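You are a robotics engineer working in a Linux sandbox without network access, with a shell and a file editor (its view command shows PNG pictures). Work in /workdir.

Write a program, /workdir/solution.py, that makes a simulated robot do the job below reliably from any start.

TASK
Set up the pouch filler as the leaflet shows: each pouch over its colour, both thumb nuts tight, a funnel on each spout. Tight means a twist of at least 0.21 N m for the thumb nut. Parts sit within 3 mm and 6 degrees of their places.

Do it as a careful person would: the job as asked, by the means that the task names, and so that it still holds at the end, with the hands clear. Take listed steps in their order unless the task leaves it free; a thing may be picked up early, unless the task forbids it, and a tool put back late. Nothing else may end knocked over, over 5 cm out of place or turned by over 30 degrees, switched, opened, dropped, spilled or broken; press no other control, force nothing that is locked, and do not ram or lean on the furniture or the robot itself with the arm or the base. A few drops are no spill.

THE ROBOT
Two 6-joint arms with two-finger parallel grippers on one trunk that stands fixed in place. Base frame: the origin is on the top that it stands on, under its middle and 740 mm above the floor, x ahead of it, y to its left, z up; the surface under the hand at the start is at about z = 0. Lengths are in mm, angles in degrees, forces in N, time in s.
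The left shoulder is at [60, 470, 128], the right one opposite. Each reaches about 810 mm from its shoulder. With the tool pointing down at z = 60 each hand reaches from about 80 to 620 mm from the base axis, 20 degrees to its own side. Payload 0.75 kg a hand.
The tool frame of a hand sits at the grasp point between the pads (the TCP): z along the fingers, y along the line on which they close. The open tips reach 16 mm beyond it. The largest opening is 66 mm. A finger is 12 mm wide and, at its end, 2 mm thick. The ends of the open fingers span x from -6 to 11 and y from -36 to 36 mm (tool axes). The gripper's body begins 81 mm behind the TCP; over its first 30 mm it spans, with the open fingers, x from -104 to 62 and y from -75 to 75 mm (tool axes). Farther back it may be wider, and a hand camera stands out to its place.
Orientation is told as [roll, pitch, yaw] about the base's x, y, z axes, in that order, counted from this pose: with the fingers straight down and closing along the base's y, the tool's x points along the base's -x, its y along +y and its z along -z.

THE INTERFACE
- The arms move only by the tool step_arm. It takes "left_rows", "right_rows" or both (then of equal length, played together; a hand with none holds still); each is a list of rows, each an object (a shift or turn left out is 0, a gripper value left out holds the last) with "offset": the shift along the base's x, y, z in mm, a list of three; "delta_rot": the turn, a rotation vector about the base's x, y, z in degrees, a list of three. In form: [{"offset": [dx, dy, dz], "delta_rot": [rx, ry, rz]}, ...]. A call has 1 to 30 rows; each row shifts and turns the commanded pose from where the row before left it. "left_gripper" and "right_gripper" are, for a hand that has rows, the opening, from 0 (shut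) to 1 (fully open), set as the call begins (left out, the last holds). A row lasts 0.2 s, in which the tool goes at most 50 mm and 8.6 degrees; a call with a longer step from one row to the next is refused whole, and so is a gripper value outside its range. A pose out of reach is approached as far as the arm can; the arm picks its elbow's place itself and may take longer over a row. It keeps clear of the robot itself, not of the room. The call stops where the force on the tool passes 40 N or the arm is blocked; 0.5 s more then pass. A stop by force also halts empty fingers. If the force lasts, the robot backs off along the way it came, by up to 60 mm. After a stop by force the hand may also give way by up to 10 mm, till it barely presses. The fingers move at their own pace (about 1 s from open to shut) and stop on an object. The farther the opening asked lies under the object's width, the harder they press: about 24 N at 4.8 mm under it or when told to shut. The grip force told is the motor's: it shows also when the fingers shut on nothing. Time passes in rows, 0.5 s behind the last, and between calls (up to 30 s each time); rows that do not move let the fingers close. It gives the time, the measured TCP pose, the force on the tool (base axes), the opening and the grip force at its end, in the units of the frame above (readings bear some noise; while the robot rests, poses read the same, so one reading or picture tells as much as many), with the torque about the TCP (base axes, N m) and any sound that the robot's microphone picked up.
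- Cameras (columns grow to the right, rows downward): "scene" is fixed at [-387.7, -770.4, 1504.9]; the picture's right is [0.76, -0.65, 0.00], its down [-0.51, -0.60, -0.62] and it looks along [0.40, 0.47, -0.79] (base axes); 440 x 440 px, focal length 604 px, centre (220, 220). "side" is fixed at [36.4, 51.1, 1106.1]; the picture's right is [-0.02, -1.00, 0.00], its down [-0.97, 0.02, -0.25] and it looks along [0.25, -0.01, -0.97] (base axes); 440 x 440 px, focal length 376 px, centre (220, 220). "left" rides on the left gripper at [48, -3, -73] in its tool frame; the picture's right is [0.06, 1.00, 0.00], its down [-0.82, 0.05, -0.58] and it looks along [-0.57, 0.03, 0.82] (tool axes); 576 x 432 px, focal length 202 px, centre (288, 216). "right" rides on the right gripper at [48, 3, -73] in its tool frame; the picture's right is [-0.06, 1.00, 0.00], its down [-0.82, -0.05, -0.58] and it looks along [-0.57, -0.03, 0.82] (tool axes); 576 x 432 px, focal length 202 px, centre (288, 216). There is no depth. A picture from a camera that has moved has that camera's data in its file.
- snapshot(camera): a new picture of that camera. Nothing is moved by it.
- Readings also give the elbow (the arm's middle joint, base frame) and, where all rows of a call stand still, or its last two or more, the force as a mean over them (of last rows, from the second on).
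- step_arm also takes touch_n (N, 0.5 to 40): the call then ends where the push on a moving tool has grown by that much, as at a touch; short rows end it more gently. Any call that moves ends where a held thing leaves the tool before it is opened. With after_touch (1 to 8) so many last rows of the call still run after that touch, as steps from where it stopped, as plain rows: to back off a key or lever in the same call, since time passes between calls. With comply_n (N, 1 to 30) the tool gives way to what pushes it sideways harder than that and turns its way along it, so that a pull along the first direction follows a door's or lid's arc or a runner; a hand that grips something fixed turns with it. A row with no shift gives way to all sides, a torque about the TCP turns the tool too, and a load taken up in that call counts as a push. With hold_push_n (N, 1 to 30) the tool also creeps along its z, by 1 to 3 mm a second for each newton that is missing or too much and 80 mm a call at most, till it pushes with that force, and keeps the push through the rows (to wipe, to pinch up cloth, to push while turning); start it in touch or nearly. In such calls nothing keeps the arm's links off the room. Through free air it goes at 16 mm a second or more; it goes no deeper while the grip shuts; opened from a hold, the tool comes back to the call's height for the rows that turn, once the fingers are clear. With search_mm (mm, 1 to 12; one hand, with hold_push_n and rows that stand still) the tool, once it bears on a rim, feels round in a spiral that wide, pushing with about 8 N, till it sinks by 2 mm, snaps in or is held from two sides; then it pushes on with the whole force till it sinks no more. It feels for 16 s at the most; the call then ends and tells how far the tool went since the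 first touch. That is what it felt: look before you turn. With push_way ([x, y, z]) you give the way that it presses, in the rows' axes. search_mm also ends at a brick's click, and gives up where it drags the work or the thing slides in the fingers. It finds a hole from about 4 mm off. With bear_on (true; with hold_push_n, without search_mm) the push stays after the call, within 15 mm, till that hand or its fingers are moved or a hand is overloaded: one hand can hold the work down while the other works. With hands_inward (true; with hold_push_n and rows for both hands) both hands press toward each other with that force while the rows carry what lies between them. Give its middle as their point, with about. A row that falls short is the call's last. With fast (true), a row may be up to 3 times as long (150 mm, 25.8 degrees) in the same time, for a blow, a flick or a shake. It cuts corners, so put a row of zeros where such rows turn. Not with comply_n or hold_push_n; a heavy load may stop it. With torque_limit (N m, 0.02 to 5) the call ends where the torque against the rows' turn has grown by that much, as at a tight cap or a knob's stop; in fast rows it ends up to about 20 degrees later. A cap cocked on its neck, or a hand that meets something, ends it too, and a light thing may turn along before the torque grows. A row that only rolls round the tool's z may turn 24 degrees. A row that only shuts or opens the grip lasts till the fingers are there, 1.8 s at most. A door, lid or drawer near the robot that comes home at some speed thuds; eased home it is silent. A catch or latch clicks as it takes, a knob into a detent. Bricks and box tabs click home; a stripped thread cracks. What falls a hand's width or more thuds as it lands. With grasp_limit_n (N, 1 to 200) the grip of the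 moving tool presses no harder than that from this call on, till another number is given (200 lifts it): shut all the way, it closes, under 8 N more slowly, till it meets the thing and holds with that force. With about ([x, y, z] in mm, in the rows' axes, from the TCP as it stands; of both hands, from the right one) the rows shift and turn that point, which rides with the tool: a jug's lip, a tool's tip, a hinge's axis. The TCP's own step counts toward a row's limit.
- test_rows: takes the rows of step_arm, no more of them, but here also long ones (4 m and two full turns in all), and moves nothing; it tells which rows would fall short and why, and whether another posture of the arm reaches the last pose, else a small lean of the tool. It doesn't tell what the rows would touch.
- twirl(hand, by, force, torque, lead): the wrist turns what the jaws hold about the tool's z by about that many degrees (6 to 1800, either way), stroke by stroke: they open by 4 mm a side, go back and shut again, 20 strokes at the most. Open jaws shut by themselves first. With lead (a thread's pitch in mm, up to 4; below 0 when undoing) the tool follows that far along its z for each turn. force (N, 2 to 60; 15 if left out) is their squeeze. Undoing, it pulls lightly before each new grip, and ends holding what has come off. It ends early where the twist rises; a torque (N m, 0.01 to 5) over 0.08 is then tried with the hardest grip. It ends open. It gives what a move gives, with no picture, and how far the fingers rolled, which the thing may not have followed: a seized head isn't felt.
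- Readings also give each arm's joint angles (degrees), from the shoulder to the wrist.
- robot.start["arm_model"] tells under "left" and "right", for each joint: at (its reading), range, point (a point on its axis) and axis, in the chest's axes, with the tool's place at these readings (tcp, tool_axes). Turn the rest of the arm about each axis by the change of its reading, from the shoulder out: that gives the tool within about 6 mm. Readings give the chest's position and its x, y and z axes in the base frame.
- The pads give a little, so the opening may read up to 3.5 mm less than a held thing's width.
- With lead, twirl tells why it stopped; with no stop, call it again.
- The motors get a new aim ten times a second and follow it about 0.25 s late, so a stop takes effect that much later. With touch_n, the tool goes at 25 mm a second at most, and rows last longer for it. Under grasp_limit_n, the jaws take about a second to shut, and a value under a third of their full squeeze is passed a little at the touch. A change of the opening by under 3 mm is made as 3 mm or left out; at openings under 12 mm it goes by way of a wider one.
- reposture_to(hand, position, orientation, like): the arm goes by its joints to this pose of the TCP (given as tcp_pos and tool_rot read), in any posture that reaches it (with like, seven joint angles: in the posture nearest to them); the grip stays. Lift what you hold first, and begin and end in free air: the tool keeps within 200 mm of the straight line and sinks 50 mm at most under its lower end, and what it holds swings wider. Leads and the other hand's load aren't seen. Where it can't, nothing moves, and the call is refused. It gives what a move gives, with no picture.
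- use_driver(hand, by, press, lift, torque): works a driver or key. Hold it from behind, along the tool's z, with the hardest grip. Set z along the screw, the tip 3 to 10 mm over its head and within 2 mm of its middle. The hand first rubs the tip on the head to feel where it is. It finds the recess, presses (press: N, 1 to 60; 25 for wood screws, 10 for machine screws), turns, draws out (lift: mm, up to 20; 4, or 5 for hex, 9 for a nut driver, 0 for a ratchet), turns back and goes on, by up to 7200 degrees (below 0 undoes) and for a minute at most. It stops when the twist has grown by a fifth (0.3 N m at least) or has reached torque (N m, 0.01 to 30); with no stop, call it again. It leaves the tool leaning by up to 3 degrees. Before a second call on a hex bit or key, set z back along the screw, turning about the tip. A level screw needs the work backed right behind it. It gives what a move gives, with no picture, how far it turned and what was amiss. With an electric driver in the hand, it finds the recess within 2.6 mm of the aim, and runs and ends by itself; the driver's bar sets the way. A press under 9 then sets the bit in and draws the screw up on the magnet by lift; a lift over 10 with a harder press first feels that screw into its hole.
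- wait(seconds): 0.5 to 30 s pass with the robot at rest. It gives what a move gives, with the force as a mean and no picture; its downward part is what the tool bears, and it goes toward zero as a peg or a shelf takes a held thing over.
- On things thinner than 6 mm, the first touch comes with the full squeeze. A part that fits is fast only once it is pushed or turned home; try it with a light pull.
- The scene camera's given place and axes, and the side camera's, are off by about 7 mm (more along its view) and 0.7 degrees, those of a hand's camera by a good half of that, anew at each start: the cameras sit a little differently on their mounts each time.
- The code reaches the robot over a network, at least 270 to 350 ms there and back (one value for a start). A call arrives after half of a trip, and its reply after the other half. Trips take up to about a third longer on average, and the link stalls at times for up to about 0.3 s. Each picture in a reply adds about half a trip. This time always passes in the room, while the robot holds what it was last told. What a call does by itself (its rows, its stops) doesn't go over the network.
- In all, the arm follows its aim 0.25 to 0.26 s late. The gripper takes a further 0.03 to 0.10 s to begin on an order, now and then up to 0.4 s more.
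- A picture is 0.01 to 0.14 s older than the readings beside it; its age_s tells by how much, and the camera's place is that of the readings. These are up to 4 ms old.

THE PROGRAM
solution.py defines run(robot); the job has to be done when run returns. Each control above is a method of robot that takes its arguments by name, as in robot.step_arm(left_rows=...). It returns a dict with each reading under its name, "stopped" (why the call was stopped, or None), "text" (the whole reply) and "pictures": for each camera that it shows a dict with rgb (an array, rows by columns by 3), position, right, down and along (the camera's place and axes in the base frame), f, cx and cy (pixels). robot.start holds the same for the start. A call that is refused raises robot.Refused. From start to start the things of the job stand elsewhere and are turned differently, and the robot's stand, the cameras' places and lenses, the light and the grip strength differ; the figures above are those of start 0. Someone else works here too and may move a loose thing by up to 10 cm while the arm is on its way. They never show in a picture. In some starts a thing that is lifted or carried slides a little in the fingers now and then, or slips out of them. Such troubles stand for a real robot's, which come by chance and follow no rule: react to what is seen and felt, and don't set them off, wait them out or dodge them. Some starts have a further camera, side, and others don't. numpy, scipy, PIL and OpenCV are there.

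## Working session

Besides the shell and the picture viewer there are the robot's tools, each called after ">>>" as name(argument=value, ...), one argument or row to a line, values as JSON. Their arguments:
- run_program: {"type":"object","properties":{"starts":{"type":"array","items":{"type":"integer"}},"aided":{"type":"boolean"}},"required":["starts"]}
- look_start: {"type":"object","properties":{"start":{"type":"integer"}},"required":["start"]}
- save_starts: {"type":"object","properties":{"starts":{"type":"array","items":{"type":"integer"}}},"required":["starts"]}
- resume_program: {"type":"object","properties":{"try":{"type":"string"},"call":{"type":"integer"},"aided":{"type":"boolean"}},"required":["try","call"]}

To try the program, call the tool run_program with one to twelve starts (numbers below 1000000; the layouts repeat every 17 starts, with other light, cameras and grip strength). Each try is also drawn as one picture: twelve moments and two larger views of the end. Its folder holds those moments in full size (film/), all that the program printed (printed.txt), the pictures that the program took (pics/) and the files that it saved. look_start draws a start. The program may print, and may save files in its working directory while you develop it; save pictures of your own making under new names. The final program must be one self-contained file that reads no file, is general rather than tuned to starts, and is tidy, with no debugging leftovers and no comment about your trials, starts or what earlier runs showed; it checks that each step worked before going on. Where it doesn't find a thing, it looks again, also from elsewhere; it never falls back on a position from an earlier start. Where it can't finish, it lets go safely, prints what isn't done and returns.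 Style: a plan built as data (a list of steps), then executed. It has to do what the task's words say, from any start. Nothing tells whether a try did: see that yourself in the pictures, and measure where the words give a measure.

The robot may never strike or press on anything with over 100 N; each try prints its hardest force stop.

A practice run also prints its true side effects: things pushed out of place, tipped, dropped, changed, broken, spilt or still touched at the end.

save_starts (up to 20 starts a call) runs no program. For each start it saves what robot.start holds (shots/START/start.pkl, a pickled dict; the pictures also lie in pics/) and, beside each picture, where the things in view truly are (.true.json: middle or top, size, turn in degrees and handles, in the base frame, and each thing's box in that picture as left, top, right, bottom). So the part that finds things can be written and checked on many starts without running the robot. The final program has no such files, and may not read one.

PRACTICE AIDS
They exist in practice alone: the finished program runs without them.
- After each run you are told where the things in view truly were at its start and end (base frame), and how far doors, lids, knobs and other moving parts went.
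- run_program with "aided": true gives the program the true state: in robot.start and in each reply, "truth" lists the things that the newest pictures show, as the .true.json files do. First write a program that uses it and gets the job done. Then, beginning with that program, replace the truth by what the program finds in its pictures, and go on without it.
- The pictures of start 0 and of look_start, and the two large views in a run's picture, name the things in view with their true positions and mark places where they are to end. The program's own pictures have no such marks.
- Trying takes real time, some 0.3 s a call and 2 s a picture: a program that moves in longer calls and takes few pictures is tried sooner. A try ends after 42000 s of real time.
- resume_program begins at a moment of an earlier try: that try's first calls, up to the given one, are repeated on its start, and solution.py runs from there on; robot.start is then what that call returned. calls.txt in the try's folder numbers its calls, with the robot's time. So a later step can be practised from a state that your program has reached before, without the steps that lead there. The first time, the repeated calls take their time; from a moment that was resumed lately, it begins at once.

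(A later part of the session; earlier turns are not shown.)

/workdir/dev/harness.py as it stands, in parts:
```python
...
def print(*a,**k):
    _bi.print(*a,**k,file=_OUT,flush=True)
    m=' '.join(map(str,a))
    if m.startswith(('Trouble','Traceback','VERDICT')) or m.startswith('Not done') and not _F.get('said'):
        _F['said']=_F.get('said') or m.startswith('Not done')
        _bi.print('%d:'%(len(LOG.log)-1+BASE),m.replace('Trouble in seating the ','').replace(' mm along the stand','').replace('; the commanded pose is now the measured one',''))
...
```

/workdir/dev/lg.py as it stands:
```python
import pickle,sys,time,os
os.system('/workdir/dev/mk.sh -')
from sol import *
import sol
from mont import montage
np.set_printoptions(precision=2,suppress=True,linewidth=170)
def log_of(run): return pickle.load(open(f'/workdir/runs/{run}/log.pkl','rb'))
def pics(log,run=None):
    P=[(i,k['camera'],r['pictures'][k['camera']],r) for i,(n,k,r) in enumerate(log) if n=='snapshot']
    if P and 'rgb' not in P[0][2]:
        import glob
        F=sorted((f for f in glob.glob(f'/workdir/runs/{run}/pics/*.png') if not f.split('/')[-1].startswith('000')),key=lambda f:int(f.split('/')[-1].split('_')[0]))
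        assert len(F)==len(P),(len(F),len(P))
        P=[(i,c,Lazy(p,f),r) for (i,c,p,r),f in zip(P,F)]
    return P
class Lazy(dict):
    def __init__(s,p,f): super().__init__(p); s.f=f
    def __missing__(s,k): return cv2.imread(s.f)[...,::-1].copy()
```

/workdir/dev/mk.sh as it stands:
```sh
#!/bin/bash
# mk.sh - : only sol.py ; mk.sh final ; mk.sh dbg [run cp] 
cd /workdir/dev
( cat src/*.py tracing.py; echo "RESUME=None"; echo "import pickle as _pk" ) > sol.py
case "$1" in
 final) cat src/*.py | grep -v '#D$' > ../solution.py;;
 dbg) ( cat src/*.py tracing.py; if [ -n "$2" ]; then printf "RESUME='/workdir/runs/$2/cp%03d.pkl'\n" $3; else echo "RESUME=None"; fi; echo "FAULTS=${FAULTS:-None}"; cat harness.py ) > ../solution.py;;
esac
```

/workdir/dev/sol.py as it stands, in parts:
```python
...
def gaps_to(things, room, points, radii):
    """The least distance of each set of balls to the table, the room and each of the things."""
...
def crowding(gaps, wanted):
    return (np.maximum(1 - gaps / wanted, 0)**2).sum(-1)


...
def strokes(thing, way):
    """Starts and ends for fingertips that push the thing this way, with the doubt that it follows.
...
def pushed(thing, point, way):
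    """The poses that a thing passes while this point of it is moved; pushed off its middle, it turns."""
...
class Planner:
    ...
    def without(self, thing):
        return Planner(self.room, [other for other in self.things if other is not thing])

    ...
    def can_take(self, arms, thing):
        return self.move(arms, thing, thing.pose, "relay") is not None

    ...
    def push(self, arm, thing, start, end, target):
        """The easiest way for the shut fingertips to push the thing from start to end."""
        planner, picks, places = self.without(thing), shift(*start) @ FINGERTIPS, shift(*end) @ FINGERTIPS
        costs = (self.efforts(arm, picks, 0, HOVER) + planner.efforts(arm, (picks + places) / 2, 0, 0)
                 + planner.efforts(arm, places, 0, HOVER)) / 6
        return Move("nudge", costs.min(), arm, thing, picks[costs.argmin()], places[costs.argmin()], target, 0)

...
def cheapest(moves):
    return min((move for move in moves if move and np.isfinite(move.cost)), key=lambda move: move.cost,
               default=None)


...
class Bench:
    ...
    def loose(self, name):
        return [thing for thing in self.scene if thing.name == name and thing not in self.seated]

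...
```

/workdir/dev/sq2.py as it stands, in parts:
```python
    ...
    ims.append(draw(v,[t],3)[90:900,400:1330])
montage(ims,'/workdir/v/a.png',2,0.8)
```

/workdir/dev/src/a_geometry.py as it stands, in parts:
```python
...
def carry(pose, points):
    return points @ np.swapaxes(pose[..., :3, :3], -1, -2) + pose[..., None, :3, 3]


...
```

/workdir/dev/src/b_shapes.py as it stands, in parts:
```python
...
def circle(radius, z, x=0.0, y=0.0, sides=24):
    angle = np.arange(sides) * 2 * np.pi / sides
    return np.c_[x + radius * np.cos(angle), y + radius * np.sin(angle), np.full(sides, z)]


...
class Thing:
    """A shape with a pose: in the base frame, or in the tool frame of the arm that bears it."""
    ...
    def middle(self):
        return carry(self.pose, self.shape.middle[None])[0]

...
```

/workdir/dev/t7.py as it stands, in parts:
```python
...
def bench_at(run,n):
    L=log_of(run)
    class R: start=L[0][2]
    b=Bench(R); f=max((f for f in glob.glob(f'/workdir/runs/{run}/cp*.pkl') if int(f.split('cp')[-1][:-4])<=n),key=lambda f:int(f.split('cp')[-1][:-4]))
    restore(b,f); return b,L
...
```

```bash
cd /workdir/dev; cat src/g_bench.py; cat src/f_motion.py
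```

```text
# ------------------------------------------------------- keeping track of the things

FLAT = np.array([20, 20, 0.05, 0.02, 0.02, 10])
IN_HAND = np.array([3, 0.7, 3, 1.5, 6, 8])
STANDING = np.array([6, 6, 0.6, 0.02, 0.02, 5])
LYING = np.array([6, 6, 1.5, 5, 5, 5])
UPSET = np.array([6, 6, 5, 7, 7, 7])
IN_SEAT = np.array([0.8, 0.8, 3, 3, 3, 0.5])
ON_STUD = np.array([0.5, 0.5, 3, 1, 1, 12])
SOME = 0.42
LOCAL = np.array([2, 2, 2, 0.3, 0.3, 0.3])
KINDS = {"stand": (STAND, 1), "holder": (HOLDER, 1),
         **{name: (part.shape, part.count) for name, part in PARTS.items()}}


def doubt_of(thing):
    """How far a thing that has been seen may be off."""
    return STANDING if tilt_of(thing.pose) < 1 else LYING


def least_support(thing):
    """What the pictures have to bear out; a long thing keeps half its outline when it slides along."""
    return 0.63 if thing.shape.long else SOME


def alike(shape, pose):
    """The poses in which the shape looks, and works, as in this one."""
    return pose @ turns(shape.period if shape.period > 45 else 1)


def closest(poses, pose):
    return poses[(poses[:, :3, :3] * pose[:3, :3]).sum((1, 2)).argmax()]


def sits_at(thing, target, sideways, turned, high=4.0):
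    """Whether the thing is this near the target and not above it; a nut may have gone on down."""
    miss = gap(closest(alike(thing.shape, target), thing.pose), thing.pose)
    height = carry(inv(target) @ thing.pose, thing.shape.feet)[:, Z].max()
    return norm(miss[:2]) < sideways and norm(miss[3:]) < turned and -10 < height < high


class Bench:
    """Both arms, and where the things are. seated holds the poses of parts relative to the stand."""

    def __init__(self, robot):
        self.robot = robot
        self.arms = [Arm(robot, hand) for hand in ("left", "right")]
        self.scene, self.seated, self.lost, self.alarms = [], {}, [], []
        self.room = self.stand = self.busy = self.handled = None
        self.tours = 0

    @property
    def things(self):
        """The scene without the leaflets."""
        return [thing for thing in self.scene if thing.name in KINDS]

    @property
    def planner(self):
        return Planner(self.room, self.scene)

    def loose(self, name):
        return [thing for thing in self.scene if thing.name == name and thing not in self.seated]

    def travel(self, arm, joints, opening=None):
        """Takes the arm to these joint readings, around what stands in the way."""
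        if self.busy not in (None, arm):
            self.park()
        self.busy = arm
        way = [joints]
        if self.room:
            hand = hand_balls(max(arm.opening, opening or 0), arm.held)
            way = self.planner.route(arm, arm.joints, joints, hand)
            if way is None:
                raise NoWay("no free way was found for the %s arm" % arm.hand)
        for waypoint in way:
            if waypoint is way[-1] or abs(waypoint - arm.joints).max() > 1:
                arm.go(waypoint, 25 if arm.held else 40, opening=opening)

    def park(self):
        if self.busy:
            self.travel(self.busy, station(self.busy, PARK))
        self.busy = None

    def tour(self):
        """Pictures of the whole table from both hands; each tour takes them from other places."""
        views = []
        for arm in self.arms:
            pictures, arm.slip = [], np.zeros(6)
            for numbers in SURVEY:
                joints = station(arm, numbers + RANDOM.uniform(-1, 1, 6) * (25, 25, 0, 20, 0, 0))
                if not self.tours or leeway(joints).min() < 0:
                    joints = station(arm, numbers)
                with suppress(NoWay):
                    self.travel(arm, joints, 66)
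                    pictures.append(arm.picture())
            if arm.tone is None:
                arm.tone = table_tone(pictures)
            views += [View(arm, picture, arm.opening) for picture in pictures]
        self.tours += 1
        return views

    def views_of(self, pose):
        """Pictures of one place from all sides."""
        views = []
        for arm in self.arms[::-1]:
            for joints in self.planner.viewpoints(arm, *pose[:2, 3]):
                with suppress(NoWay):
                    self.travel(arm, joints, 66)
                    arm.slip = np.zeros(6)
                    views.append(self.look(arm))
        return views

    def first_survey(self):
        """Tours the table till everything that the job needs has been found; gives the pictures."""
        for arm in self.arms:
            arm.forget_aim()
            arm.go(station(arm, PARK), opening=66)
        views = []
        for _ in range(4):
            views += self.tour()
            if self.calibrate(views):
                self.interpret(views)
            else:
                views, self.scene, self.room = [], [], None
            if not any(self.lacking(name) for name in ("stand", *PARTS)):
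                break
        self.note_stand()
        return views

    def calibrate(self, views):
        """Finds the arms' errors from where the bridge seems to lie in each picture; tells whether they fit."""
        for arm in self.arms:
            arm.error = np.zeros(15)
        for view in views:
            view.locate(np.zeros(6))
        seeming = {view: pose for view in views for pose in guesses([view], BRIDGE, True, 1, 0.3)}
        if not seeming:
            return False
        poses = np.array(list(seeming.values()))
        apart = norm(poses[:, None, :2, 3] - poses[:, :2, 3], axis=-1)
        central = apart.sum(1).argmin()
        bridge = Thing("bridge", BRIDGE, poses[central])
        self.scene = [bridge]
        showing = [view for view, distance in zip(seeming, apart[central]) if distance < 260]
        for view in showing:
            correction = closest(alike(BRIDGE, bridge.pose), seeming[view]) @ inv(seeming[view])
            view.locate(gap(view.tool, correction @ view.tool))
        adjust(showing, self.scene, {bridge: FLAT}, (14, 14, 10), arms=self.arms)
        adjust(views, self.scene, {bridge: FLAT}, (14, 10, 6, 4), arms=self.arms)
        return all(support([view for view in views if view.arm is arm], self.scene, bridge)[0] > 0.7
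                   and norm(arm.error[6:9]) < 14 for arm in self.arms)

    def interpret(self, views):
        """Finds the room and the things in the first pictures, and refines the arms' errors by them."""
        self.room = Room(views)
        self.scene += self.room.leaflets
        for names, reaches in (("stand", "rack", "holder"), (5, 3, 2)), (PARTS, (3, 2, 2)):
            for name in names:
                self.complete(views, name)
            spreads = {thing: FLAT if thing.shape.long else spread_of(thing) for thing in self.things}
            adjust(views, self.scene, spreads, reaches, arms=self.arms)
        self.room.note_clutter(views, self.scene)

    def lacking(self, name):
        return KINDS[name][1] - sum(thing.name == name for thing in self.scene)

    def likely_poses(self, views, name, most, least=0.4, where=True):
        """Where on the table a further thing of this kind may be."""
        shape = KINDS[name][0]
        taken = footprint([thing for thing in self.scene if thing.shape.colour == shape.colour], 0)
        return guesses(views, shape, self.room.within(15) & ~taken & where, most, least)

    def complete(self, views, name, poses=()):
        """Looks for the things of this kind that the scene lacks, on the table and near the poses."""
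        count = self.lacking(name)
        if count:
            poses = [*self.likely_poses(views, name, count + 3), *poses]
            self.scene += find(views, self.scene, name, KINDS[name][0], count, poses)

    def survey_again(self):
        """Looks the whole table over, to learn what has moved; the part last handled is sought afresh."""
        views = self.tour()
        if self.handled in self.scene and self.handled not in self.seated:
            self.forget(self.handled)
        if self.stand in self.scene and refit(views, self.scene, self.stand, FLAT)[0] < 0.6:
            self.forget(self.stand)
        self.complete(views, "stand", [self.stand.pose])
        self.note_stand()
        self.review(views)
        self.complete(views, "holder")
        for name in filter(self.lacking, PARTS):
            self.search(views, name)
        self.room.note_clutter(views, self.scene)
        trace_scene(self)  #D

    def search(self, views, name):
        """Looks from close by for lost parts: where they were last seen, then where their colour shows."""
        origins = [thing.pose for thing in self.lost if thing.name == name][::-1][:self.lacking(name)]
        for origin in origins + [None]:
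            if self.lacking(name):
                if origin is None:
                    where = self.room.lasting > (-4 if self.tours % 3 else -np.inf)
                    origin = self.likely_poses(views, name, 1, -1, where)[0]
                views = views + self.views_of(origin)
                self.complete(views, name, [origin, *tumbles(views, self.scene, PARTS[name].shape, origin)])

    def review(self, views):
        """Follows the things that have shifted, and forgets those that are gone."""
        for thing in [thing for thing in self.things if thing is not self.stand]:
            before = thing.pose
            if thing not in self.seated:
                refit(views, self.scene, thing, doubt_of(thing), tries=1)
            elif follow(views, self.scene, thing, UPSET, 0.5, 0.2):
                self.note_seated(thing)
                if not sits_at(thing, before, 3.5, 6):
                    del self.seated[thing]
            share, size = support(views, self.scene, thing)
            trace_survey(thing, share, size)  #D
            if share < (0.2 if thing in self.seated else least_support(thing)) and size > 10:
                self.forget(thing)

    def note_stand(self):
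        """Lets the stand's x axis point to the robot's left, and the seated parts follow it."""
        if self.lacking("stand"):
            raise Trouble("the stand was not found")
        self.stand, = self.loose("stand")
        if self.stand.pose[1, 0] < 0:
            self.stand.pose = self.stand.pose @ spin(Z, 180)
        for thing, pose in self.seated.items():
            thing.pose = self.stand.pose @ pose

    def note_seated(self, thing):
        self.seated[thing] = inv(self.stand.pose) @ thing.pose

    def forget(self, thing):
        self.lost.append(thing)
        self.scene.remove(thing)
        self.seated.pop(thing, None)

    def look(self, arm, thing=None, spread=None):
        """Takes a picture and fits the hand's pose to it, with its load or with the given thing."""
        view = View(arm, arm.picture(), arm.opening)
        view.spread = LOCAL
        view.locate(arm.slip)
        if arm.held:
            self.check_hold(view, arm.held)
        fixed = [other for other in self.things if other is not thing and not other.bearer]
        spreads, guess = {thing: spread} if thing else {}, thing and thing.pose
        adjust([view], self.scene, spreads, (6, 4, 2.5, 2), fixed)
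        if thing and support([view], self.scene, thing)[0] < 0.7:
            thing.pose = guess
            refit([view], self.scene, thing, spread, tries=8)
            follow([view], self.scene, thing, UPSET, 0.5, 0.2)
        arm.joints, arm.slip = view.joints, view.error
        trace(self, view, thing, arm.held)  #D
        return view

    def bears_out(self, view, things, least=SOME):
        """Whether the picture has nothing against these things' poses."""
        shares, sizes = np.transpose([support([view], self.scene, thing, 2.5) for thing in things])
        return shares @ sizes >= least * sizes.sum() - 2.5

    def miss(self, name, place):
        """Raises Trouble over a thing that isn't seen at its place, unless that twice proved a false alarm."""
        if sum(other == name and norm(spot - place) < 10 for other, spot in self.alarms) < 2:
            self.alarms.append((name, place))
            raise Trouble("the %s is no longer where it was seen" % name)

    def has_slid(self, view, thing):
        """Whether a long thing fits better farther along; its sides alone don't tell."""
        others = [other for other in self.scene if other is not thing]
        fits = {x: support([view], others, Thing(thing.name, thing.shape, thing.pose @ shift(x)), 2.5)
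                for x in range(-111, 112, 3)}
        return any(share > 0.85 and share * size > np.prod(fits[0]) + 4.5 for share, size in fits.values())

    def check_hold(self, view, thing):
        """Follows a thing that has slid in the fingers; a held pouch's outline is too vague for that."""
        if not view.arm.bears(thing.name):
            raise Trouble("the %s has left the fingers" % thing.name)
        if thing.name not in POUCHES:
            follow([view], self.scene, thing, IN_HAND, 0.8, 0.12)


# --------------------------------------------------------------------------- moving

class Trouble(Exception):
    """A step did not go as planned and has to be taken up afresh."""


class NoWay(Trouble):
    """An arm found no free way to a pose, and has stayed where it was."""


class Arm(Chain):
    """Moves one arm.

    aim is the pose that it was last told, in terms of its readings; the soft joints rest
    SAG away from it, give or take half their PLAY. slip is what the newest picture showed
    the tool to be off from where the readings put it.
    """

    SAG = np.array([0, -0.8, -0.55, 0, 0, 0])
    PLAY = np.array([0.3, 1.2, 0.4, 0.25, 0.3, 0.25])

    def __init__(self, robot, hand):
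        self.robot, self.hand = robot, hand
        self.aim = read_tool(robot.start, hand)
        super().__init__(1 if hand == "left" else -1,
                         inv(self.aim) @ read_camera(robot.start["pictures"][hand]))
        self.heading, self.slip = np.zeros(6), np.zeros(6)
        self.tone = self.held = None
        self.note(robot.start)

    def note(self, reading):
        self.reading, self.opening = reading, reading[self.hand + "_gripper_width"]
        self.joints = self.solve(read_tool(reading, self.hand))

    @property
    def tool(self):
        return nudged(self.true_tool(self.joints), self.slip)

    def joints_at(self, goal):
        joints = self.joints_for(nudged(goal, -self.slip))
        if np.isnan(joints).any():
            raise Trouble("a pose is out of reach")
        return joints

    def call(self, control, **arguments):
        try:
            self.note(control(**arguments))
        except self.robot.Refused as refusal:
            raise Trouble(str(refusal)) from None

    def play(self, poses, opening=None, **options):
        """Plays the poses as rows; tells whether a torque_limit ended them."""
        if opening is not None:
            options[self.hand + "_gripper"] = float(np.clip(opening / 66, 0, 1))
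        for first in range(0, len(poses), 30):
            part = [self.aim, *poses[first:first + 30]]
            steps = [gap(a, b).tolist() for a, b in zip(part, part[1:])]
            rows = [{"offset": step[:3], "delta_rot": step[3:]} for step in steps]
            self.call(self.robot.step_arm, **{self.hand + "_rows": rows}, **options)
            self.aim = part[-1]
            why = self.reading["stopped"]
            if why:
                self.forget_aim()
                if "torque_limit" in options and "torque" in why:
                    return True
                raise Trouble(why)
        return False

    def steer(self, waypoints, pace, rest=1, **options):
        """Moves the aim through joint waypoints at up to pace mm a row, easing in and out."""
        path = np.array([self.solve(self.aim), *waypoints])
        if np.isnan(path).any():
            raise Trouble("a pose is out of reach")
        fine = np.concatenate([np.linspace(a, b, 25) for a, b in zip(path, path[1:])])
        tools = self.frames(fine)[-1]
        turned = Rotation.from_matrix(tools[1:, :3, :3] @ tools[:-1, :3, :3].transpose(0, 2, 1)).magnitude()
        rows = np.maximum(norm(np.diff(tools[:, :3, 3], axis=0), axis=1) / pace, np.degrees(turned) / 7)
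        done = np.r_[0, np.cumsum(rows + 1e-9)]
        count = int(done[-1]) + 1
        marks = np.cumsum([0.4] + [1] * count + [0.4]) if count > 1 else np.ones(1)
        joints = np.array([np.interp(marks / marks[-1] * done[-1], done, q) for q in fine.T]).T
        last = path[-1] - path[-2]
        self.heading = np.where(abs(last) > 0.02, np.sign(last), self.heading)
        poses = list(self.frames(joints)[-1])
        self.play(poses + poses[-1:] * rest, **options)

    def go(self, joints, pace=40.0, **options):
        """A free move to these joint readings."""
        self.steer([joints + self.SAG + self.PLAY / 2 * np.sign(joints - self.joints)], pace, **options)

    def reach(self, goal, share=1.0):
        """A short move to a true tool pose, or a share of it, that makes up for the joints' lag and play."""
        change = (self.joints_at(goal) - self.joints) * share
        change[abs(change) < 0.1 * self.PLAY] = 0
        change += self.PLAY / 2 * (np.sign(change) - self.heading) * (change != 0)
        self.steer([self.solve(self.aim) + change], 10)

    def settle(self, goal, within, tries):
        """Reaches for the goal till the pads, or the held thing's foot, are close or blocked; gives the miss."""
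        points = carry(self.held.pose, self.held.shape.feet) if self.held else PAD[None]
        for attempt in range(tries):
            self.reach(goal, 0.7 if attempt else 1)
            misses = carry(self.tool, points) - carry(goal, points)
            miss = norm(misses * (1, 1, 0.5 if self.held else 1), axis=1).max()
            if miss < within * (1 + attempt / 4) or norm(self.reading[self.hand + "_force"]) > 20:
                break
        return miss

    def relax(self):
        """Sets the aim where the arm presses on nothing."""
        self.steer([self.joints + self.SAG], 10)
        self.heading = np.zeros(6)

    def rise(self, *heights):
        """Draws the tool straight up by way of these heights, as far as the arm reaches."""
        for goal in [self.above(self.tool, height) for height in heights]:
            if leeway(self.joints_for(goal)).min() > -8:
                self.reach(goal)

    def press(self, force, **options):
        """Lowers the tool till it bears with this force, then takes the force off."""
        self.call(self.robot.step_arm, **{self.hand + "_rows": [{"offset": [0, 0, 0]}] * 8},
                  hold_push_n=force, push_way=[0, 0, -1], **options)
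        self.forget_aim()

    def roll(self, degrees, pace, **options):
        """Turns the last joint alone; above 0 is the way that a screw goes in."""
        angles = np.linspace(0, degrees, int(np.ceil(abs(degrees) / pace)) + 1)[1:]
        return self.play(list(self.aim @ spin(Z, angles)), **options)

    @property
    def rolled(self):
        return self.joints[5] * self.signs[5]

    @property
    def twist(self):
        """The torque with which the hand turns a screw in, in N m."""
        return -read_tool(self.reading, self.hand)[:3, 2] @ self.reading[self.hand + "_wrist_torque"]

    def grip(self, opening, **options):
        self.play([self.aim] * 3, opening, **options)

    def release(self):
        """Notes that what the hand held stays where it is now."""
        if self.held:
            self.held.pose, self.held.bearer, self.held = self.tool @ self.held.pose, None, None

    def bears(self, name):
        """Whether this part still keeps the shut fingers apart."""
        return self.opening > 0.3 * min(PARTS[name].widths)

    def forget_aim(self):
        """Sets the aim anew after a stop or a control that moves it by itself."""
        self.aim = self.frames(self.joints + self.SAG)[-1]
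        turn = Rotation.from_matrix((self.aim @ inv(FINGERS_DOWN))[:3, :3]).as_euler("xyz", degrees=True)
        self.call(self.robot.reposture_to, hand=self.hand, position=self.aim[:3, 3].tolist(),
                  orientation=turn.tolist(), like=self.reading[self.hand + "_joint angles"])
        self.heading = np.zeros(6)

    def picture(self):
        return self.robot.snapshot(camera=self.hand)["pictures"][self.hand]


def hand_pose(x, y, z, yaw=0.0, tilt=0.0, bearing=0.0):
    """Fingers down, turned by yaw, then tilted so that they point toward the bearing."""
    return shift(x, y, z) @ spin(Z, bearing) @ spin(Y, -tilt) @ spin(Z, yaw - bearing) @ FINGERS_DOWN


PARK = (330, 400, 300, 0, 0, 0)
SURVEY = [(330, 300, 300, -20, 0, 0), (330, 140, 260, 0, 0, 0), (410, 200, 300, 0, 25, 0),
          (400, 380, 300, 60, 15, 40), (360, 370, 320, 95, 0, 0), (330, 200, 230, 60, 20, 10),
          (190, 160, 300, 0, 0, 0), (340, 60, 240, -45, 35, -70), (260, 110, 280, -90, 0, 0),
          (220, 190, 280, -185, 0, 0), (400, 150, 260, -150, 15, -120), (390, 330, 300, -90, 0, 0)]


def station(arm, numbers):
    """The joint readings for a pose that is given for the left arm, mirrored for the right."""
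    return arm.solve(hand_pose(*np.multiply(numbers, (1, arm.side, 1, arm.side, 1, arm.side))))
```

```bash
cd /workdir/dev; cat src/a_geometry.py; cat src/d_finding.py
```

```text
"""Sets up the pouch filler: rack, pouches, bridge, thumb nuts and funnels.

Both hand cameras first survey the table. One fit of the things' outlines to all these
pictures gives the things' poses and the errors of the arms' readings. The job is then
a list of steps, each of which picks one part, seats it and checks the result in new
pictures. Lengths are in mm, angles in degrees; poses are 4 x 4 matrices.
"""
import itertools
from collections import Counter, namedtuple
from contextlib import suppress

import cv2
import numpy as np
from scipy.ndimage import map_coordinates
from scipy.sparse.csgraph import dijkstra
from scipy.spatial import ConvexHull
from scipy.spatial.transform import Rotation
from scipy.stats import siegelslopes


# ---------------------------------------------------------------------------- poses

X, Y, Z = 0, 1, 2
UP = np.array([0.0, 0.0, 1.0])
RANDOM = np.random.default_rng(0)
inv = np.linalg.inv
norm = np.linalg.norm


def shift(x=0.0, y=0.0, z=0.0):
    pose = np.eye(4)
    pose[:3, 3] = x, y, z
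    return pose


def spin(axis, degrees):
    """The turn about one axis; an array of angles gives an array of poses."""
    angle = np.radians(degrees)
    pose = np.zeros(np.shape(angle) + (4, 4)) + np.eye(4)
    i, j = (axis + 1) % 3, (axis + 2) % 3
    pose[..., i, i] = pose[..., j, j] = np.cos(angle)
    pose[..., j, i], pose[..., i, j] = np.sin(angle), -np.sin(angle)
    return pose


def turns(step):
    return spin(Z, np.arange(0, 360, step))


def carry(pose, points):
    return points @ np.swapaxes(pose[..., :3, :3], -1, -2) + pose[..., None, :3, 3]


def nudged(pose, step):
    """The pose shifted by step[:3] and turned about its own origin by step[3:]."""
    result = pose + np.zeros(step.shape[:-1] + (4, 4))
    result[..., :3, :3] = Rotation.from_rotvec(np.radians(step[..., 3:])).as_matrix() @ pose[..., :3, :3]
    result[..., :3, 3] += step[..., :3]
    return result


def gap(start, end):
    """The step that nudges start into end."""
    turn = Rotation.from_matrix(end[:3, :3] @ start[:3, :3].T).as_rotvec(degrees=True)
    return np.r_[end[:3, 3] - start[:3, 3], turn]


def tilt_of(pose):
    return np.degrees(np.arccos(np.clip(pose[2, 2], -1, 1)))


def heading_of(pose):
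    return np.degrees(np.arctan2(pose[1, 0], pose[0, 0]))


def unit(vectors):
    return vectors / (norm(vectors, axis=-1, keepdims=True) + 1e-12)


# ----------------------------------------------------------------------- kinematics

SHOULDER = np.array([60.0, 470.0, 128.0])
UPPER_ARM, ELBOW_OFFSET, FOREARM, HAND = 300.0, 59.55, 300.0, 199.8
STRETCH = 593.0
FINGERS_DOWN = spin(Y, 180)
JOINT_LOW = np.array([-170, -95, 28, -130, 12, -168])
JOINT_HIGH = np.array([170, 64, 168, 130, 120, 168])


class Chain:
    """One arm's kinematics, with the errors of its readings and of its camera's mount.

    error holds six joint offsets, the shoulder's shift and the mount's shift and turn.
    """

    SPREAD = np.array([1, 1, 1, 3, 2, 3, 3, 3, 3, 5, 5, 5, 0.5, 0.5, 0.5])

    def __init__(self, side, mount):
        self.side = side
        self.shoulder = SHOULDER * (1, side, 1)
        self.signs = np.array([-side, 1, 1, -side, 1, -side])
        self.given_mount = mount
        self.error = np.zeros(15)

    def frames(self, joints):
        """The poses of the six links and of the tool, as the readings tell them."""
        q = np.moveaxis(joints * self.signs, -1, 0)
        links = [shift(*self.shoulder) @ spin(Z, q[0]), spin(Y, q[1]),
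                 shift(ELBOW_OFFSET, 0, UPPER_ARM) @ spin(Y, q[2] - 90),
                 shift(FOREARM) @ spin(X, q[3]), spin(Y, q[4]), spin(X, q[5]),
                 shift(HAND) @ spin(Y, 90)]
        return list(itertools.accumulate(links, np.matmul))

    def solve(self, tool):
        """The joint angles that read as this tool pose; NaN where it is out of reach."""
        x, y, z = np.moveaxis(tool[..., :3, 3] - HAND * tool[..., :3, 2] - self.shoulder, -1, 0)
        reach, upper = np.hypot(x, y), np.hypot(UPPER_ARM, ELBOW_OFFSET)
        crank = np.arctan2(ELBOW_OFFSET, UPPER_ARM)
        cosine = (reach**2 + z**2 - upper**2 - FOREARM**2) / (2 * upper * FOREARM)
        bend = np.arccos(np.where(abs(cosine) <= 1, cosine, np.nan))
        lean = np.arctan2(reach, z) - np.arctan2(FOREARM * np.sin(bend), upper + FOREARM * cosine)
        arm = np.degrees([np.arctan2(y, x), lean - crank, bend + crank])
        m = spin(Y, 90 - arm[1] - arm[2]) @ spin(Z, -arm[0]) @ tool @ spin(Y, -90)
        wrist = np.degrees([np.arctan2(m[..., 1, 0], -m[..., 2, 0]),
                            np.arccos(np.clip(m[..., 0, 0], -1, 1)),
                            np.arctan2(m[..., 0, 1], m[..., 0, 2])])
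        return np.moveaxis(np.concatenate([arm, wrist]), 0, -1) * self.signs

    def true_frames(self, joints):
        return [shift(*self.error[6:9]) @ f for f in self.frames(joints + self.error[:6])]

    def true_tool(self, joints):
        return self.true_frames(joints)[-1]

    def joints_for(self, tool):
        """The joint readings at which the tool truly has this pose."""
        return self.solve(shift(*-self.error[6:9]) @ tool) - self.error[:6]

    def above(self, tool, height):
        """The tool pose this much higher; at full stretch it leans outward, which keeps the wrist in reach."""
        wrist = tool[..., :3, 3] - HAND * tool[..., :3, 2] - self.shoulder - self.error[6:9]
        excess = norm(wrist + height * UP, axis=-1) - np.maximum(norm(wrist, axis=-1), STRETCH)
        lean = unit(np.cross(tool[..., :3, 2], wrist)) * np.maximum(excess, 0)[..., None] / 3
        steps = np.concatenate([0 * lean + height * UP, lean], -1)
        return nudged(tool.reshape(-1, 4, 4), steps.reshape(-1, 6)).reshape(tool.shape)

    @property
    def mount(self):
        return nudged(self.given_mount, self.error[9:])


def off_waist(points):
    """How far the points are from the nearer arm's first axis."""
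    return np.hypot(points[..., X] - SHOULDER[X], abs(points[..., Y]) - SHOULDER[Y])


def read_tool(reading, hand):
    pose = shift(*reading[hand + "_tcp_pos"])
    pose[:3, :3] = Rotation.from_euler("xyz", reading[hand + "_tool_rot"], degrees=True).as_matrix()
    return pose @ FINGERS_DOWN


def read_camera(picture):
    pose = shift(*picture["position"])
    axes = np.array([picture["right"], picture["down"], picture["along"]]).T
    u, _, v = np.linalg.svd(axes)
    pose[:3, :3] = u @ v
    return pose


# ------------------------------------------------------------------- finding things

CELL = 4.0
GRID = np.stack(np.meshgrid(np.arange(-40, 860, CELL), np.arange(-660, 780, CELL), indexing="ij"), -1)
LEVELS = np.array([8.0, 17, 30, 42, 54, 74, 94])
SHOWN = 0.45
UPRIGHT = np.array([20, 20, 2, 0.02, 0.02, 15])
TUMBLED = np.array([20, 20, 10, 12, 12, 15])


def spread_of(thing):
    return UPRIGHT if tilt_of(thing.pose) < 0.3 else TUMBLED


def top_view(view, image, z):
    """The image laid onto the grid at height z, and how sharp it is there."""
    corner = np.array([[CELL, 0, GRID[0, 0, 0]], [0, CELL, GRID[0, 0, 1]], [0, 0, z], [0, 0, 1]])
    lens = np.array([[view.focal, 0, view.centre[0]], [0, view.focal, view.centre[1]], [0, 0, 1]])
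    warp = (lens @ inv(view.camera)[:3] @ corner)[:, [1, 0, 2]]
    laid = cv2.warpPerspective(image, warp, GRID.shape[1::-1], flags=cv2.INTER_LINEAR | cv2.WARP_INVERSE_MAP)
    rows, columns = np.ogrid[:GRID.shape[0], :GRID.shape[1]]
    depth = (warp[2, 0] * columns + warp[2, 1] * rows + warp[2, 2]).astype(np.float32)
    return laid.astype(np.float32) / 255, (depth > 20) * (200 / np.maximum(depth, 200))**2


def evidence(views, colour, levels, known=()):
    """For each level and cell: 1 where all pictures show the colour, -1 where they see through it.

    The parts of the pictures that the known things cover do not count.
    """
    votes, weights = np.zeros((2, len(levels)) + GRID.shape[:2], np.float32)
    for view in views:
        image = np.dstack([view.colours[colour], view.colours["table"], view.open_area(known)])
        for k, z in enumerate(levels):
            laid, sharpness = top_view(view, image, z)
            weight = sharpness * laid[..., 2]
            votes[k] += weight * (laid[..., 0] - 2 * laid[..., 1])
            weights[k] += weight
    return np.clip(votes / (weights + 0.02), -1, 1)


def stencil(shape, pose, levels):
    """Weights that reward the shape's cross-sections and penalise a fringe around them."""
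    half = int(norm(carry(pose, shape.corners)[:, :2], axis=1).max() / CELL) + 4
    steps = CELL * np.arange(-half, half + 1)
    points = np.stack(np.meshgrid(steps, steps, levels, indexing="ij"), -1)
    outside = np.moveaxis(shape.distance(carry(inv(pose), points)), -1, 0)
    inside = outside < 0
    covered = np.minimum.accumulate(outside[::-1])[::-1]
    fringe = (covered > 1) & (covered < 11) & (inside.sum((1, 2)) > 0)[:, None, None]
    return (inside / inside.sum() - 0.6 * fringe / fringe.sum()).astype(np.float32)


def guesses(views, shape, allowed, most, least=0.4):
    """The likeliest poses of a shape that rests on the table in an allowed cell.

    A lying shape looks much the same after a quarter turn, so each is given in all four ways.
    """
    levels = LEVELS[LEVELS < shape.pieces[0][:, 2].max()]
    layers = evidence(views, shape.colour, levels)
    results = []
    for rest in shape.rests:
        rest = shift(*-carry(rest, shape.centre[None])[0, :2]) @ rest
        poses = shape.headings(rest, min(20, 800 / shape.radius))
        scores = np.array([sum(cv2.filter2D(layer, -1, weights, borderType=cv2.BORDER_CONSTANT)
                               for layer, weights in zip(layers, stencil(shape, pose, levels))
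                               if weights.any()) for pose in poses])
        best = np.where(allowed, scores.max(0), -1)
        for _ in range(most):
            cell = np.unravel_index(best.argmax(), best.shape)
            if best[cell] > least:
                ways = turns(90 if tilt_of(rest) > 1 else 360) @ poses[scores[:, cell[0], cell[1]].argmax()]
                results += [(best[cell], pose) for pose in shift(*GRID[cell]) @ ways]
            best[norm(GRID - GRID[cell], axis=-1) < 0.5 * shape.radius] = -1
    return [pose for _, pose in sorted(results, key=lambda result: -result[0])]


def tumbles(views, scene, shape, origin):
    """Likely poses, of any turn and height, for a shape that has fallen from the origin pose."""
    step = 8.0
    levels = np.arange(-step, 200, step)
    known = [thing for thing in scene if thing.shape.colour == shape.colour]
    layers = evidence(views, shape.colour, levels, known)
    layers[0] = -1
    points = RANDOM.uniform(-1, 1, (3000, 3)) * (shape.corners.max(0) - shape.middle + 12)
    outside = shape.distance(points + shape.middle)
    inner, fringe = points[outside < 0][:60], points[(outside > 3) & (outside < 12)][:60]

    def scores(poses):
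        cells = (carry(poses, np.r_[inner, fringe]) - (*GRID[0, 0], -step)) / (CELL, CELL, step)
        values = map_coordinates(layers, np.moveaxis(cells, -1, 0)[[Z, X, Y]], order=1, mode="nearest")
        return values[:, :len(inner)].mean(1) - 0.6 * values[:, len(inner):].mean(1)

    start = origin @ shift(*shape.middle)
    steps = RANDOM.normal(size=(12000, 6)) * (90, 90, 0, 100, 100, 100) * RANDOM.random((12000, 1))
    steps[:, Z] = -RANDOM.random(12000) * start[Z, 3]
    poses = nudged(start, steps)
    straight_down = poses[norm(steps[:, [0, 1, 3, 4, 5]], axis=1).argsort()[:12]]
    poses = poses[scores(poses).argsort()[-120:]]
    for size in np.geomspace(12, 2, 120):
        others = nudged(poses, RANDOM.normal(size=(len(poses), 6)) * size * np.repeat([1, 70 / shape.radius], 3))
        poses = np.where((scores(others) > scores(poses))[:, None, None], others, poses)
    return list(np.r_[poses[scores(poses).argsort()[::-2][:40]], straight_down] @ shift(*-shape.middle))


def overlap(thing, other):
    """Whether the thing's core lies inside the other thing."""
    core = carry(thing.pose, (thing.shape.corners + thing.shape.middle) / 2)
    inside = other.shape.distance(carry(inv(other.pose), core)) < 0
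    return inside.mean() > 0.2


def find(views, scene, name, shape, count, poses):
    """Up to count things of this shape, near these poses, that the pictures show and the scene lacks.

    Of poses that look much alike, those that stand upright and don't sink into the table are the likelier.
    """
    scored = []
    for pose in poses:
        thing = Thing(name, shape, pose)
        adjust(views, scene, {thing: spread_of(thing)}, (8, 5, 3, 2), steady=True)
        share, size = support(views, scene, thing)
        sunk = max(-carry(thing.pose, shape.corners)[:, Z].min(), 0)
        if share > SHOWN and size > 5 and sunk < 3 + shape.rough:
            odds = 0.05 * (tilt_of(thing.pose) < 0.3) - 0.035 * sunk / shape.rough
            scored.append(((share - SHOWN + odds) * size, thing))
    trace_find(scored)  #D
    found, twins = [], [thing for thing in scene if thing.shape is shape]
    for _, thing in sorted(scored, key=lambda item: -item[0]):
        if len(found) < count and not any(overlap(thing, other) for other in found + twins):
            found.append(thing)
    return found


def footprint(things, margin):
    """The cells that lie under these things or within margin of them."""
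    mask = np.zeros(GRID.shape[:2], np.uint8)
    for thing in things:
        cells = (carry(thing.pose, thing.shape.corners)[:, 1::-1] - GRID[0, 0, ::-1]) / CELL
        cv2.fillConvexPoly(mask, cv2.convexHull(cells.round().astype(np.int32)), 1)
    return distances(mask) <= margin


def distances(mask):
    """For each cell, how far it is to the nearest cell of the mask."""
    return cv2.distanceTransform((mask == 0).astype(np.uint8), cv2.DIST_L2, 5).clip(0, 999) * CELL


class Room:
    """The walls behind and beside the table, the leaflets before them, the robot's feet, and clutter."""

    TRUNK, FOOT, FOOT_PLATE, FOOT_PLATE_HIGH = 45, 78, 115, 20
    CLUTTER_HIGH, LEAFLET_HIGH, LEAFLET_DEEP = 112, 265, 193

    def __init__(self, views):
        seen = np.zeros(GRID.shape[:2], np.uint8)
        for view in views:
            laid, sharpness = top_view(view, np.dstack([view.colours["table"], view.open_area()]), 0)
            seen |= (laid[..., 0] > 0.7) & (sharpness * laid[..., 1] > 0.08)
        _, labels, sizes, _ = cv2.connectedComponentsWithStats(seen)
        table = labels == 1 + sizes[1:, cv2.CC_STAT_AREA].argmax()
        self.back = GRID[table.sum(1) > 12, 0, 0].max()
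        self.side = GRID[0, table.sum(0) > 25, 1].max()
        self.leaflets = list(self.find_leaflets(table))
        self.clutter, self.bare, self.lasting = np.full(GRID.shape[:2], 999.0), table, None

    def find_leaflets(self, table):
        """A leaflet leans back from where the table ends well short of the wall; it is taken a little larger."""
        ys, ends = GRID[0, :, 1], np.where(table & (GRID[..., 0] < self.back - 140), GRID[..., 0], 0).max(0)
        short = (ends < self.back - 160) & (ends > self.back - 300)
        for columns in np.split(np.arange(len(ys)), np.flatnonzero(np.diff(short)) + 1):
            if short[columns[0]] and len(columns) > 20:
                slope, foot = siegelslopes(ends[columns], ys[columns])
                corners = [(foot + slope * y + x - 8, y, z) for y in ys[columns[[0, -1]]] + (-10, 10) for x, z
                           in ((0, 0), (self.LEAFLET_DEEP, 0), (self.LEAFLET_DEEP, self.LEAFLET_HIGH))]
                yield Thing("leaflet", Shape(("pale", np.array(corners))), np.eye(4))

    def within(self, margin):
        """The cells that lie this far from the walls, and nearly as far from the robot's feet."""
        return np.minimum.reduce([self.back - GRID[..., X], self.side - GRID[..., Y],
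                                  off_waist(GRID) - self.FOOT_PLATE + 15]) > margin

    def distance(self, points):
        """How far the points are from all but the table and the leaflets."""
        x, y, z = np.moveaxis(points, -1, 0)
        cells = ((points[..., :2] - GRID[0, 0]) / CELL).round().astype(int).clip(0, np.array(GRID.shape[:2]) - 1)
        waist = off_waist(points)
        clutter = np.minimum(self.clutter[cells[..., 0], cells[..., 1]], waist - self.FOOT)
        return np.minimum.reduce([self.back - x, self.side - y, np.hypot(x, y) - self.TRUNK,
                                  np.maximum(clutter, z - self.CLUTTER_HIGH),
                                  np.maximum(waist - self.FOOT_PLATE, z - self.FOOT_PLATE_HIGH)])

    def note_clutter(self, views, scene):
        """Notes what covers the table, or dims it as clear plastic does, and is none of the things.

        The first clutter stays noted, since a fallen part may later lie too close to tell it apart.
        """
        votes, weights = np.zeros((2,) + GRID.shape, np.float32)
        for view in views:
            image = np.dstack([view.colours["table"], view.colours["lit table"], view.open_area(scene)])
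            laid, sharpness = top_view(view, image, 0)
            weights += sharpness[..., None] * laid[..., 2:]
            votes += sharpness[..., None] * laid[..., 2:] * laid[..., :2]
        known = footprint(scene, 28)
        self.bare = (votes > 0.45 * weights + 0.01)[..., 0] | known
        others = (votes < 0.45 * weights - 0.01) & (self.within(25) & ~known)[..., None]
        covered, dim = cv2.split(cv2.morphologyEx(others.astype(np.uint8), cv2.MORPH_OPEN, np.ones((6, 6))))
        taken = dim & (distances(covered) < 100)
        clutter = distances(taken) - distances(1 - taken) - 4
        self.lasting = clutter if self.lasting is None else self.lasting
        self.clutter = np.minimum(clutter, self.lasting)
```

```bash
cd /workdir/dev; cat > t21.py <<'EOF'
from t7 import *
from collections import Counter
for cp in (1305,1388,1442,1610):
    b,L=bench_at('027_start89',cp); thing=b.loose('funnel')[0]; self=b.planner; arms=b.arms
    print(cp,thing.middle.round(),thing.pose[:3,2].round(2))
    planner=self.without(thing)
    ways = np.r_[circle(45, 0, sides=12), circle(90, 0, sides=12)]
    for way in ways[ways[:,0]<1]:
        out=[]
        for start,end,doubt in strokes(thing,way):
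            poses = pushed(thing, end - way, way)
            gaps = gaps_to(planner.things, self.room, carry(poses, thing.shape.skin), 0)[:, 1:]
            if (gaps < np.minimum(gaps[0] - 2, 3)).any(): out.append('G'); continue
            move = cheapest(self.push(arm, thing, start, end, poses[-1]) for arm in arms)
            if not move: out.append('-'); continue
            crowded = crowding(gaps, 60)
            stuck = not planner.can_take(arms, Thing(thing.name, thing.shape, move.target))
            out.append('%.1f/%.1f/%.2f>%.2f%s'%(move.cost,doubt,crowded[0],crowded[-1],'S' if stuck else ''))
        print('  ',way.round(),out)
EOF
./mk.sh -; time python3 t21.py
```

```text
1305 [651. 283.  22.] [-0.94 -0.14  0.31]
   [ 0. 45.  0.] ['-', '-', '-', '-', '-', '-']
   [-22.  39.   0.] ['-', '-', '-', '2.1/4.4/1.04>0.69S', '-', '-']
   [-39.  22.   0.] ['-', '-', '-', '-', '-', '-']
   [-45.   0.   0.] ['-', '-', '-', '1.0/10.5/1.04>0.77S', '-', '-']
   [-39. -22.   0.] ['1.4/2.9/1.04>0.68S', '-', '0.9/3.9/1.04>0.98S', '0.7/6.9/1.04>0.75S', '-', '-']
   [-23. -39.   0.] ['G', 'G', 'G', '0.8/5.2/1.04>1.37S', '-', '-']
   [ -0. -45.   0.] ['G', 'G', 'G', 'G', 'G', 'G']
   [ 0. 90.  0.] ['-', '-', '-', '-', '-', '-']
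   [-45.  78.   0.] ['-', '-', '-', '1.8/4.0/1.04>0.09', '-', '-']
   [-78.  45.   0.] ['-', '-', '-', '-', '-', '-']
   [-90.   0.   0.] ['-', '-', '-', '0.9/10.1/1.04>0.39', '-', '-']
   [-78. -45.   0.] ['1.2/2.8/1.04>1.31S', '-', '1.0/4.4/1.04>0.61', '0.7/7.4/1.04>0.55', '-', '-']
   [-45. -78.   0.] ['G', 'G', 'G', 'G', '-', '-']
   [ -0. -90.   0.] ['G', 'G', 'G', 'G', 'G', 'G']
1388 [642. 266.  21.] [-0.51 -0.8   0.31]
   [ 0. 45.  0.] ['-', '-', '-', 'G', 'G', 'G']
   [-22.  39.   0.] ['-', '-', 'G', 'G', '-', '-']
   [-39.  22.   0.] ['-', '-', '-', '-', '-', '-']
   [-45.   0.   0.] ['-', '-', '-', '-', '-', '-']
   [-39. -22.   0.] ['G', 'G', 'G', 'G', 'G', 'G']
   [-23. -39.   0.] ['G', 'G', 'G', 'G', 'G', 'G']
   [ -0. -45.   0.] ['G', 'G', 'G', 'G', 'G', 'G']
   [ 0. 90.  0.] ['-', '-', '-', '-', 'G', 'G']
   [-45.  78.   0.] ['-', '-', 'G', 'G', '-', '-']
   [-78.  45.   0.] ['-', '-', '-', '-', '-', '-']
   [-90.   0.   0.] ['-', '-', '-', '-', '-', '-']
   [-78. -45.   0.] ['G', 'G', 'G', 'G', 'G', 'G']
   [-45. -78.   0.] ['G', 'G', 'G', 'G', 'G', 'G']
   [ -0. -90.   0.] ['G', 'G', 'G', 'G', 'G', 'G']
1442 [642. 266.  21.] [-0.51 -0.8   0.31]
   [ 0. 45.  0.] ['-', '-', '-', '-', '-', '-']
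   [-22.  39.   0.] ['-', '-', '-', 'G', '-', '-']
   [-39.  22.   0.] ['-', '-', '-', '-', '-', '-']
   [-45.   0.   0.] ['-', '-', '-', '-', '-', '-']
   [-39. -22.   0.] ['G', 'G', 'G', 'G', '-', '-']
   [-23. -39.   0.] ['G', 'G', 'G', 'G', '-', '-']
   [ -0. -45.   0.] ['G', 'G', 'G', 'G', 'G', 'G']
   [ 0. 90.  0.] ['-', '-', '-', '-', '-', '-']
   [-45.  78.   0.] ['-', '-', '-', 'G', '-', '-']
   [-78.  45.   0.] ['-', '-', '-', '-', '-', '-']
   [-90.   0.   0.] ['-', '-', '-', '-', '-', '-']
   [-78. -45.   0.] ['G', 'G', 'G', 'G', 'G', 'G']
   [-45. -78.   0.] ['G', 'G', 'G', 'G', 'G', 'G']
   [ -0. -90.   0.] ['G', 'G', 'G', 'G', 'G', 'G']
1610 [613. 243.  22.] [-0.63 -0.7   0.32]
   [ 0. 45.  0.] ['-', '-', '-', '-', '-', '-']
   [-22.  39.   0.] ['-', '-', '-', '-', '-', '-']
   [-39.  22.   0.] ['-', '-', '-', '-', '-', '-']
   [-45.   0.   0.] ['-', '-', 'G', 'G', '-', '-']
   [-39. -22.   0.] ['G', 'G', 'G', 'G', '-', 'G']
   [-23. -39.   0.] ['G', 'G', 'G', 'G', 'G', 'G']
   [ -0. -45.   0.] ['G', 'G', 'G', 'G', 'G', 'G']
   [ 0. 90.  0.] ['-', '-', '-', '-', '-', '-']
   [-45.  78.   0.] ['-', '-', '-', '-', '-', '-']
   [-78.  45.   0.] ['G', 'G', '-', '-', '-', '-']
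   [-90.   0.   0.] ['-', '-', 'G', 'G', '-', '-']
   [-78. -45.   0.] ['G', 'G', 'G', 'G', 'G', 'G']
   [-45. -78.   0.] ['G', 'G', 'G', 'G', 'G', 'G']
   [ -0. -90.   0.] ['G', 'G', 'G', 'G', 'G', 'G']
real	0m7.521s
user	0m13.254s
sys	0m0.148s
```

```bash
cd /workdir/dev; cat > t21.py <<'EOF'
from t7 import *
import cv2
im=np.full((700,1400,3),255,np.uint8)
for k,cp in enumerate((1305,1388,1610,1862)):
    b,L=bench_at('027_start89',cp)
    ox,oy=(k%2)*700,(k//2)*350
    for t in b.scene:
        c=carry(t.pose,t.shape.corners)
        p=np.c_[ox+(600-c[:,1])*0.9, oy+(760-c[:,0])*0.9].astype(np.int32)
        if p[:,1].max()>oy+400 or p[:,0].max()>ox+720: continue
        cv2.polylines(im,[cv2.convexHull(p)],True,(0,0,0),1); cv2.putText(im,t.name,tuple(int(v) for v in p.mean(0)),0,0.35,(0,0,200))
    print(cp,[(t.name,t.middle.round().tolist()) for t in b.scene if t not in b.seated], b.room.back)
cv2.imwrite('/workdir/v/a.png',im)
EOF
python3 t21.py; ls /workdir/runs/027_start89 | head -30
```

```text
1305 [('leaflet', [632.0, -512.0, 132.0]), ('leaflet', [640.0, -2.0, 132.0]), ('stand', [353.0, -6.0, 70.0]), ('holder', [449.0, 320.0, 7.0]), ('funnel', [651.0, 283.0, 22.0])] 788.0
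1388 [('leaflet', [632.0, -512.0, 132.0]), ('leaflet', [640.0, -2.0, 132.0]), ('stand', [353.0, -6.0, 70.0]), ('holder', [447.0, 321.0, 7.0]), ('funnel', [642.0, 266.0, 21.0])] 788.0
1610 [('leaflet', [632.0, -512.0, 132.0]), ('leaflet', [640.0, -2.0, 132.0]), ('stand', [353.0, -5.0, 70.0]), ('holder', [447.0, 320.0, 7.0]), ('funnel', [613.0, 243.0, 22.0])] 788.0
1862 [('leaflet', [632.0, -512.0, 132.0]), ('leaflet', [640.0, -2.0, 132.0]), ('stand', [353.0, -6.0, 70.0]), ('holder', [447.0, 320.0, 7.0]), ('funnel', [606.0, 226.0, 22.0])] 788.0
calls.txt
cp053.pkl
cp091.pkl
cp1042.pkl
cp1117.pkl
cp1187.pkl
cp1227.pkl
cp125.pkl
cp1265.pkl
cp1305.pkl
cp1388.pkl
cp1442.pkl
cp1525.pkl
cp1610.pkl
cp166.pkl
cp1693.pkl
cp1749.pkl
cp1806.pkl
cp1862.pkl
cp1941.pkl
cp2037.pkl
cp263.pkl
cp311.pkl
cp348.pkl
cp387.pkl
cp424.pkl
cp463.pkl
cp505.pkl
cp549.pkl
cp592.pkl
```

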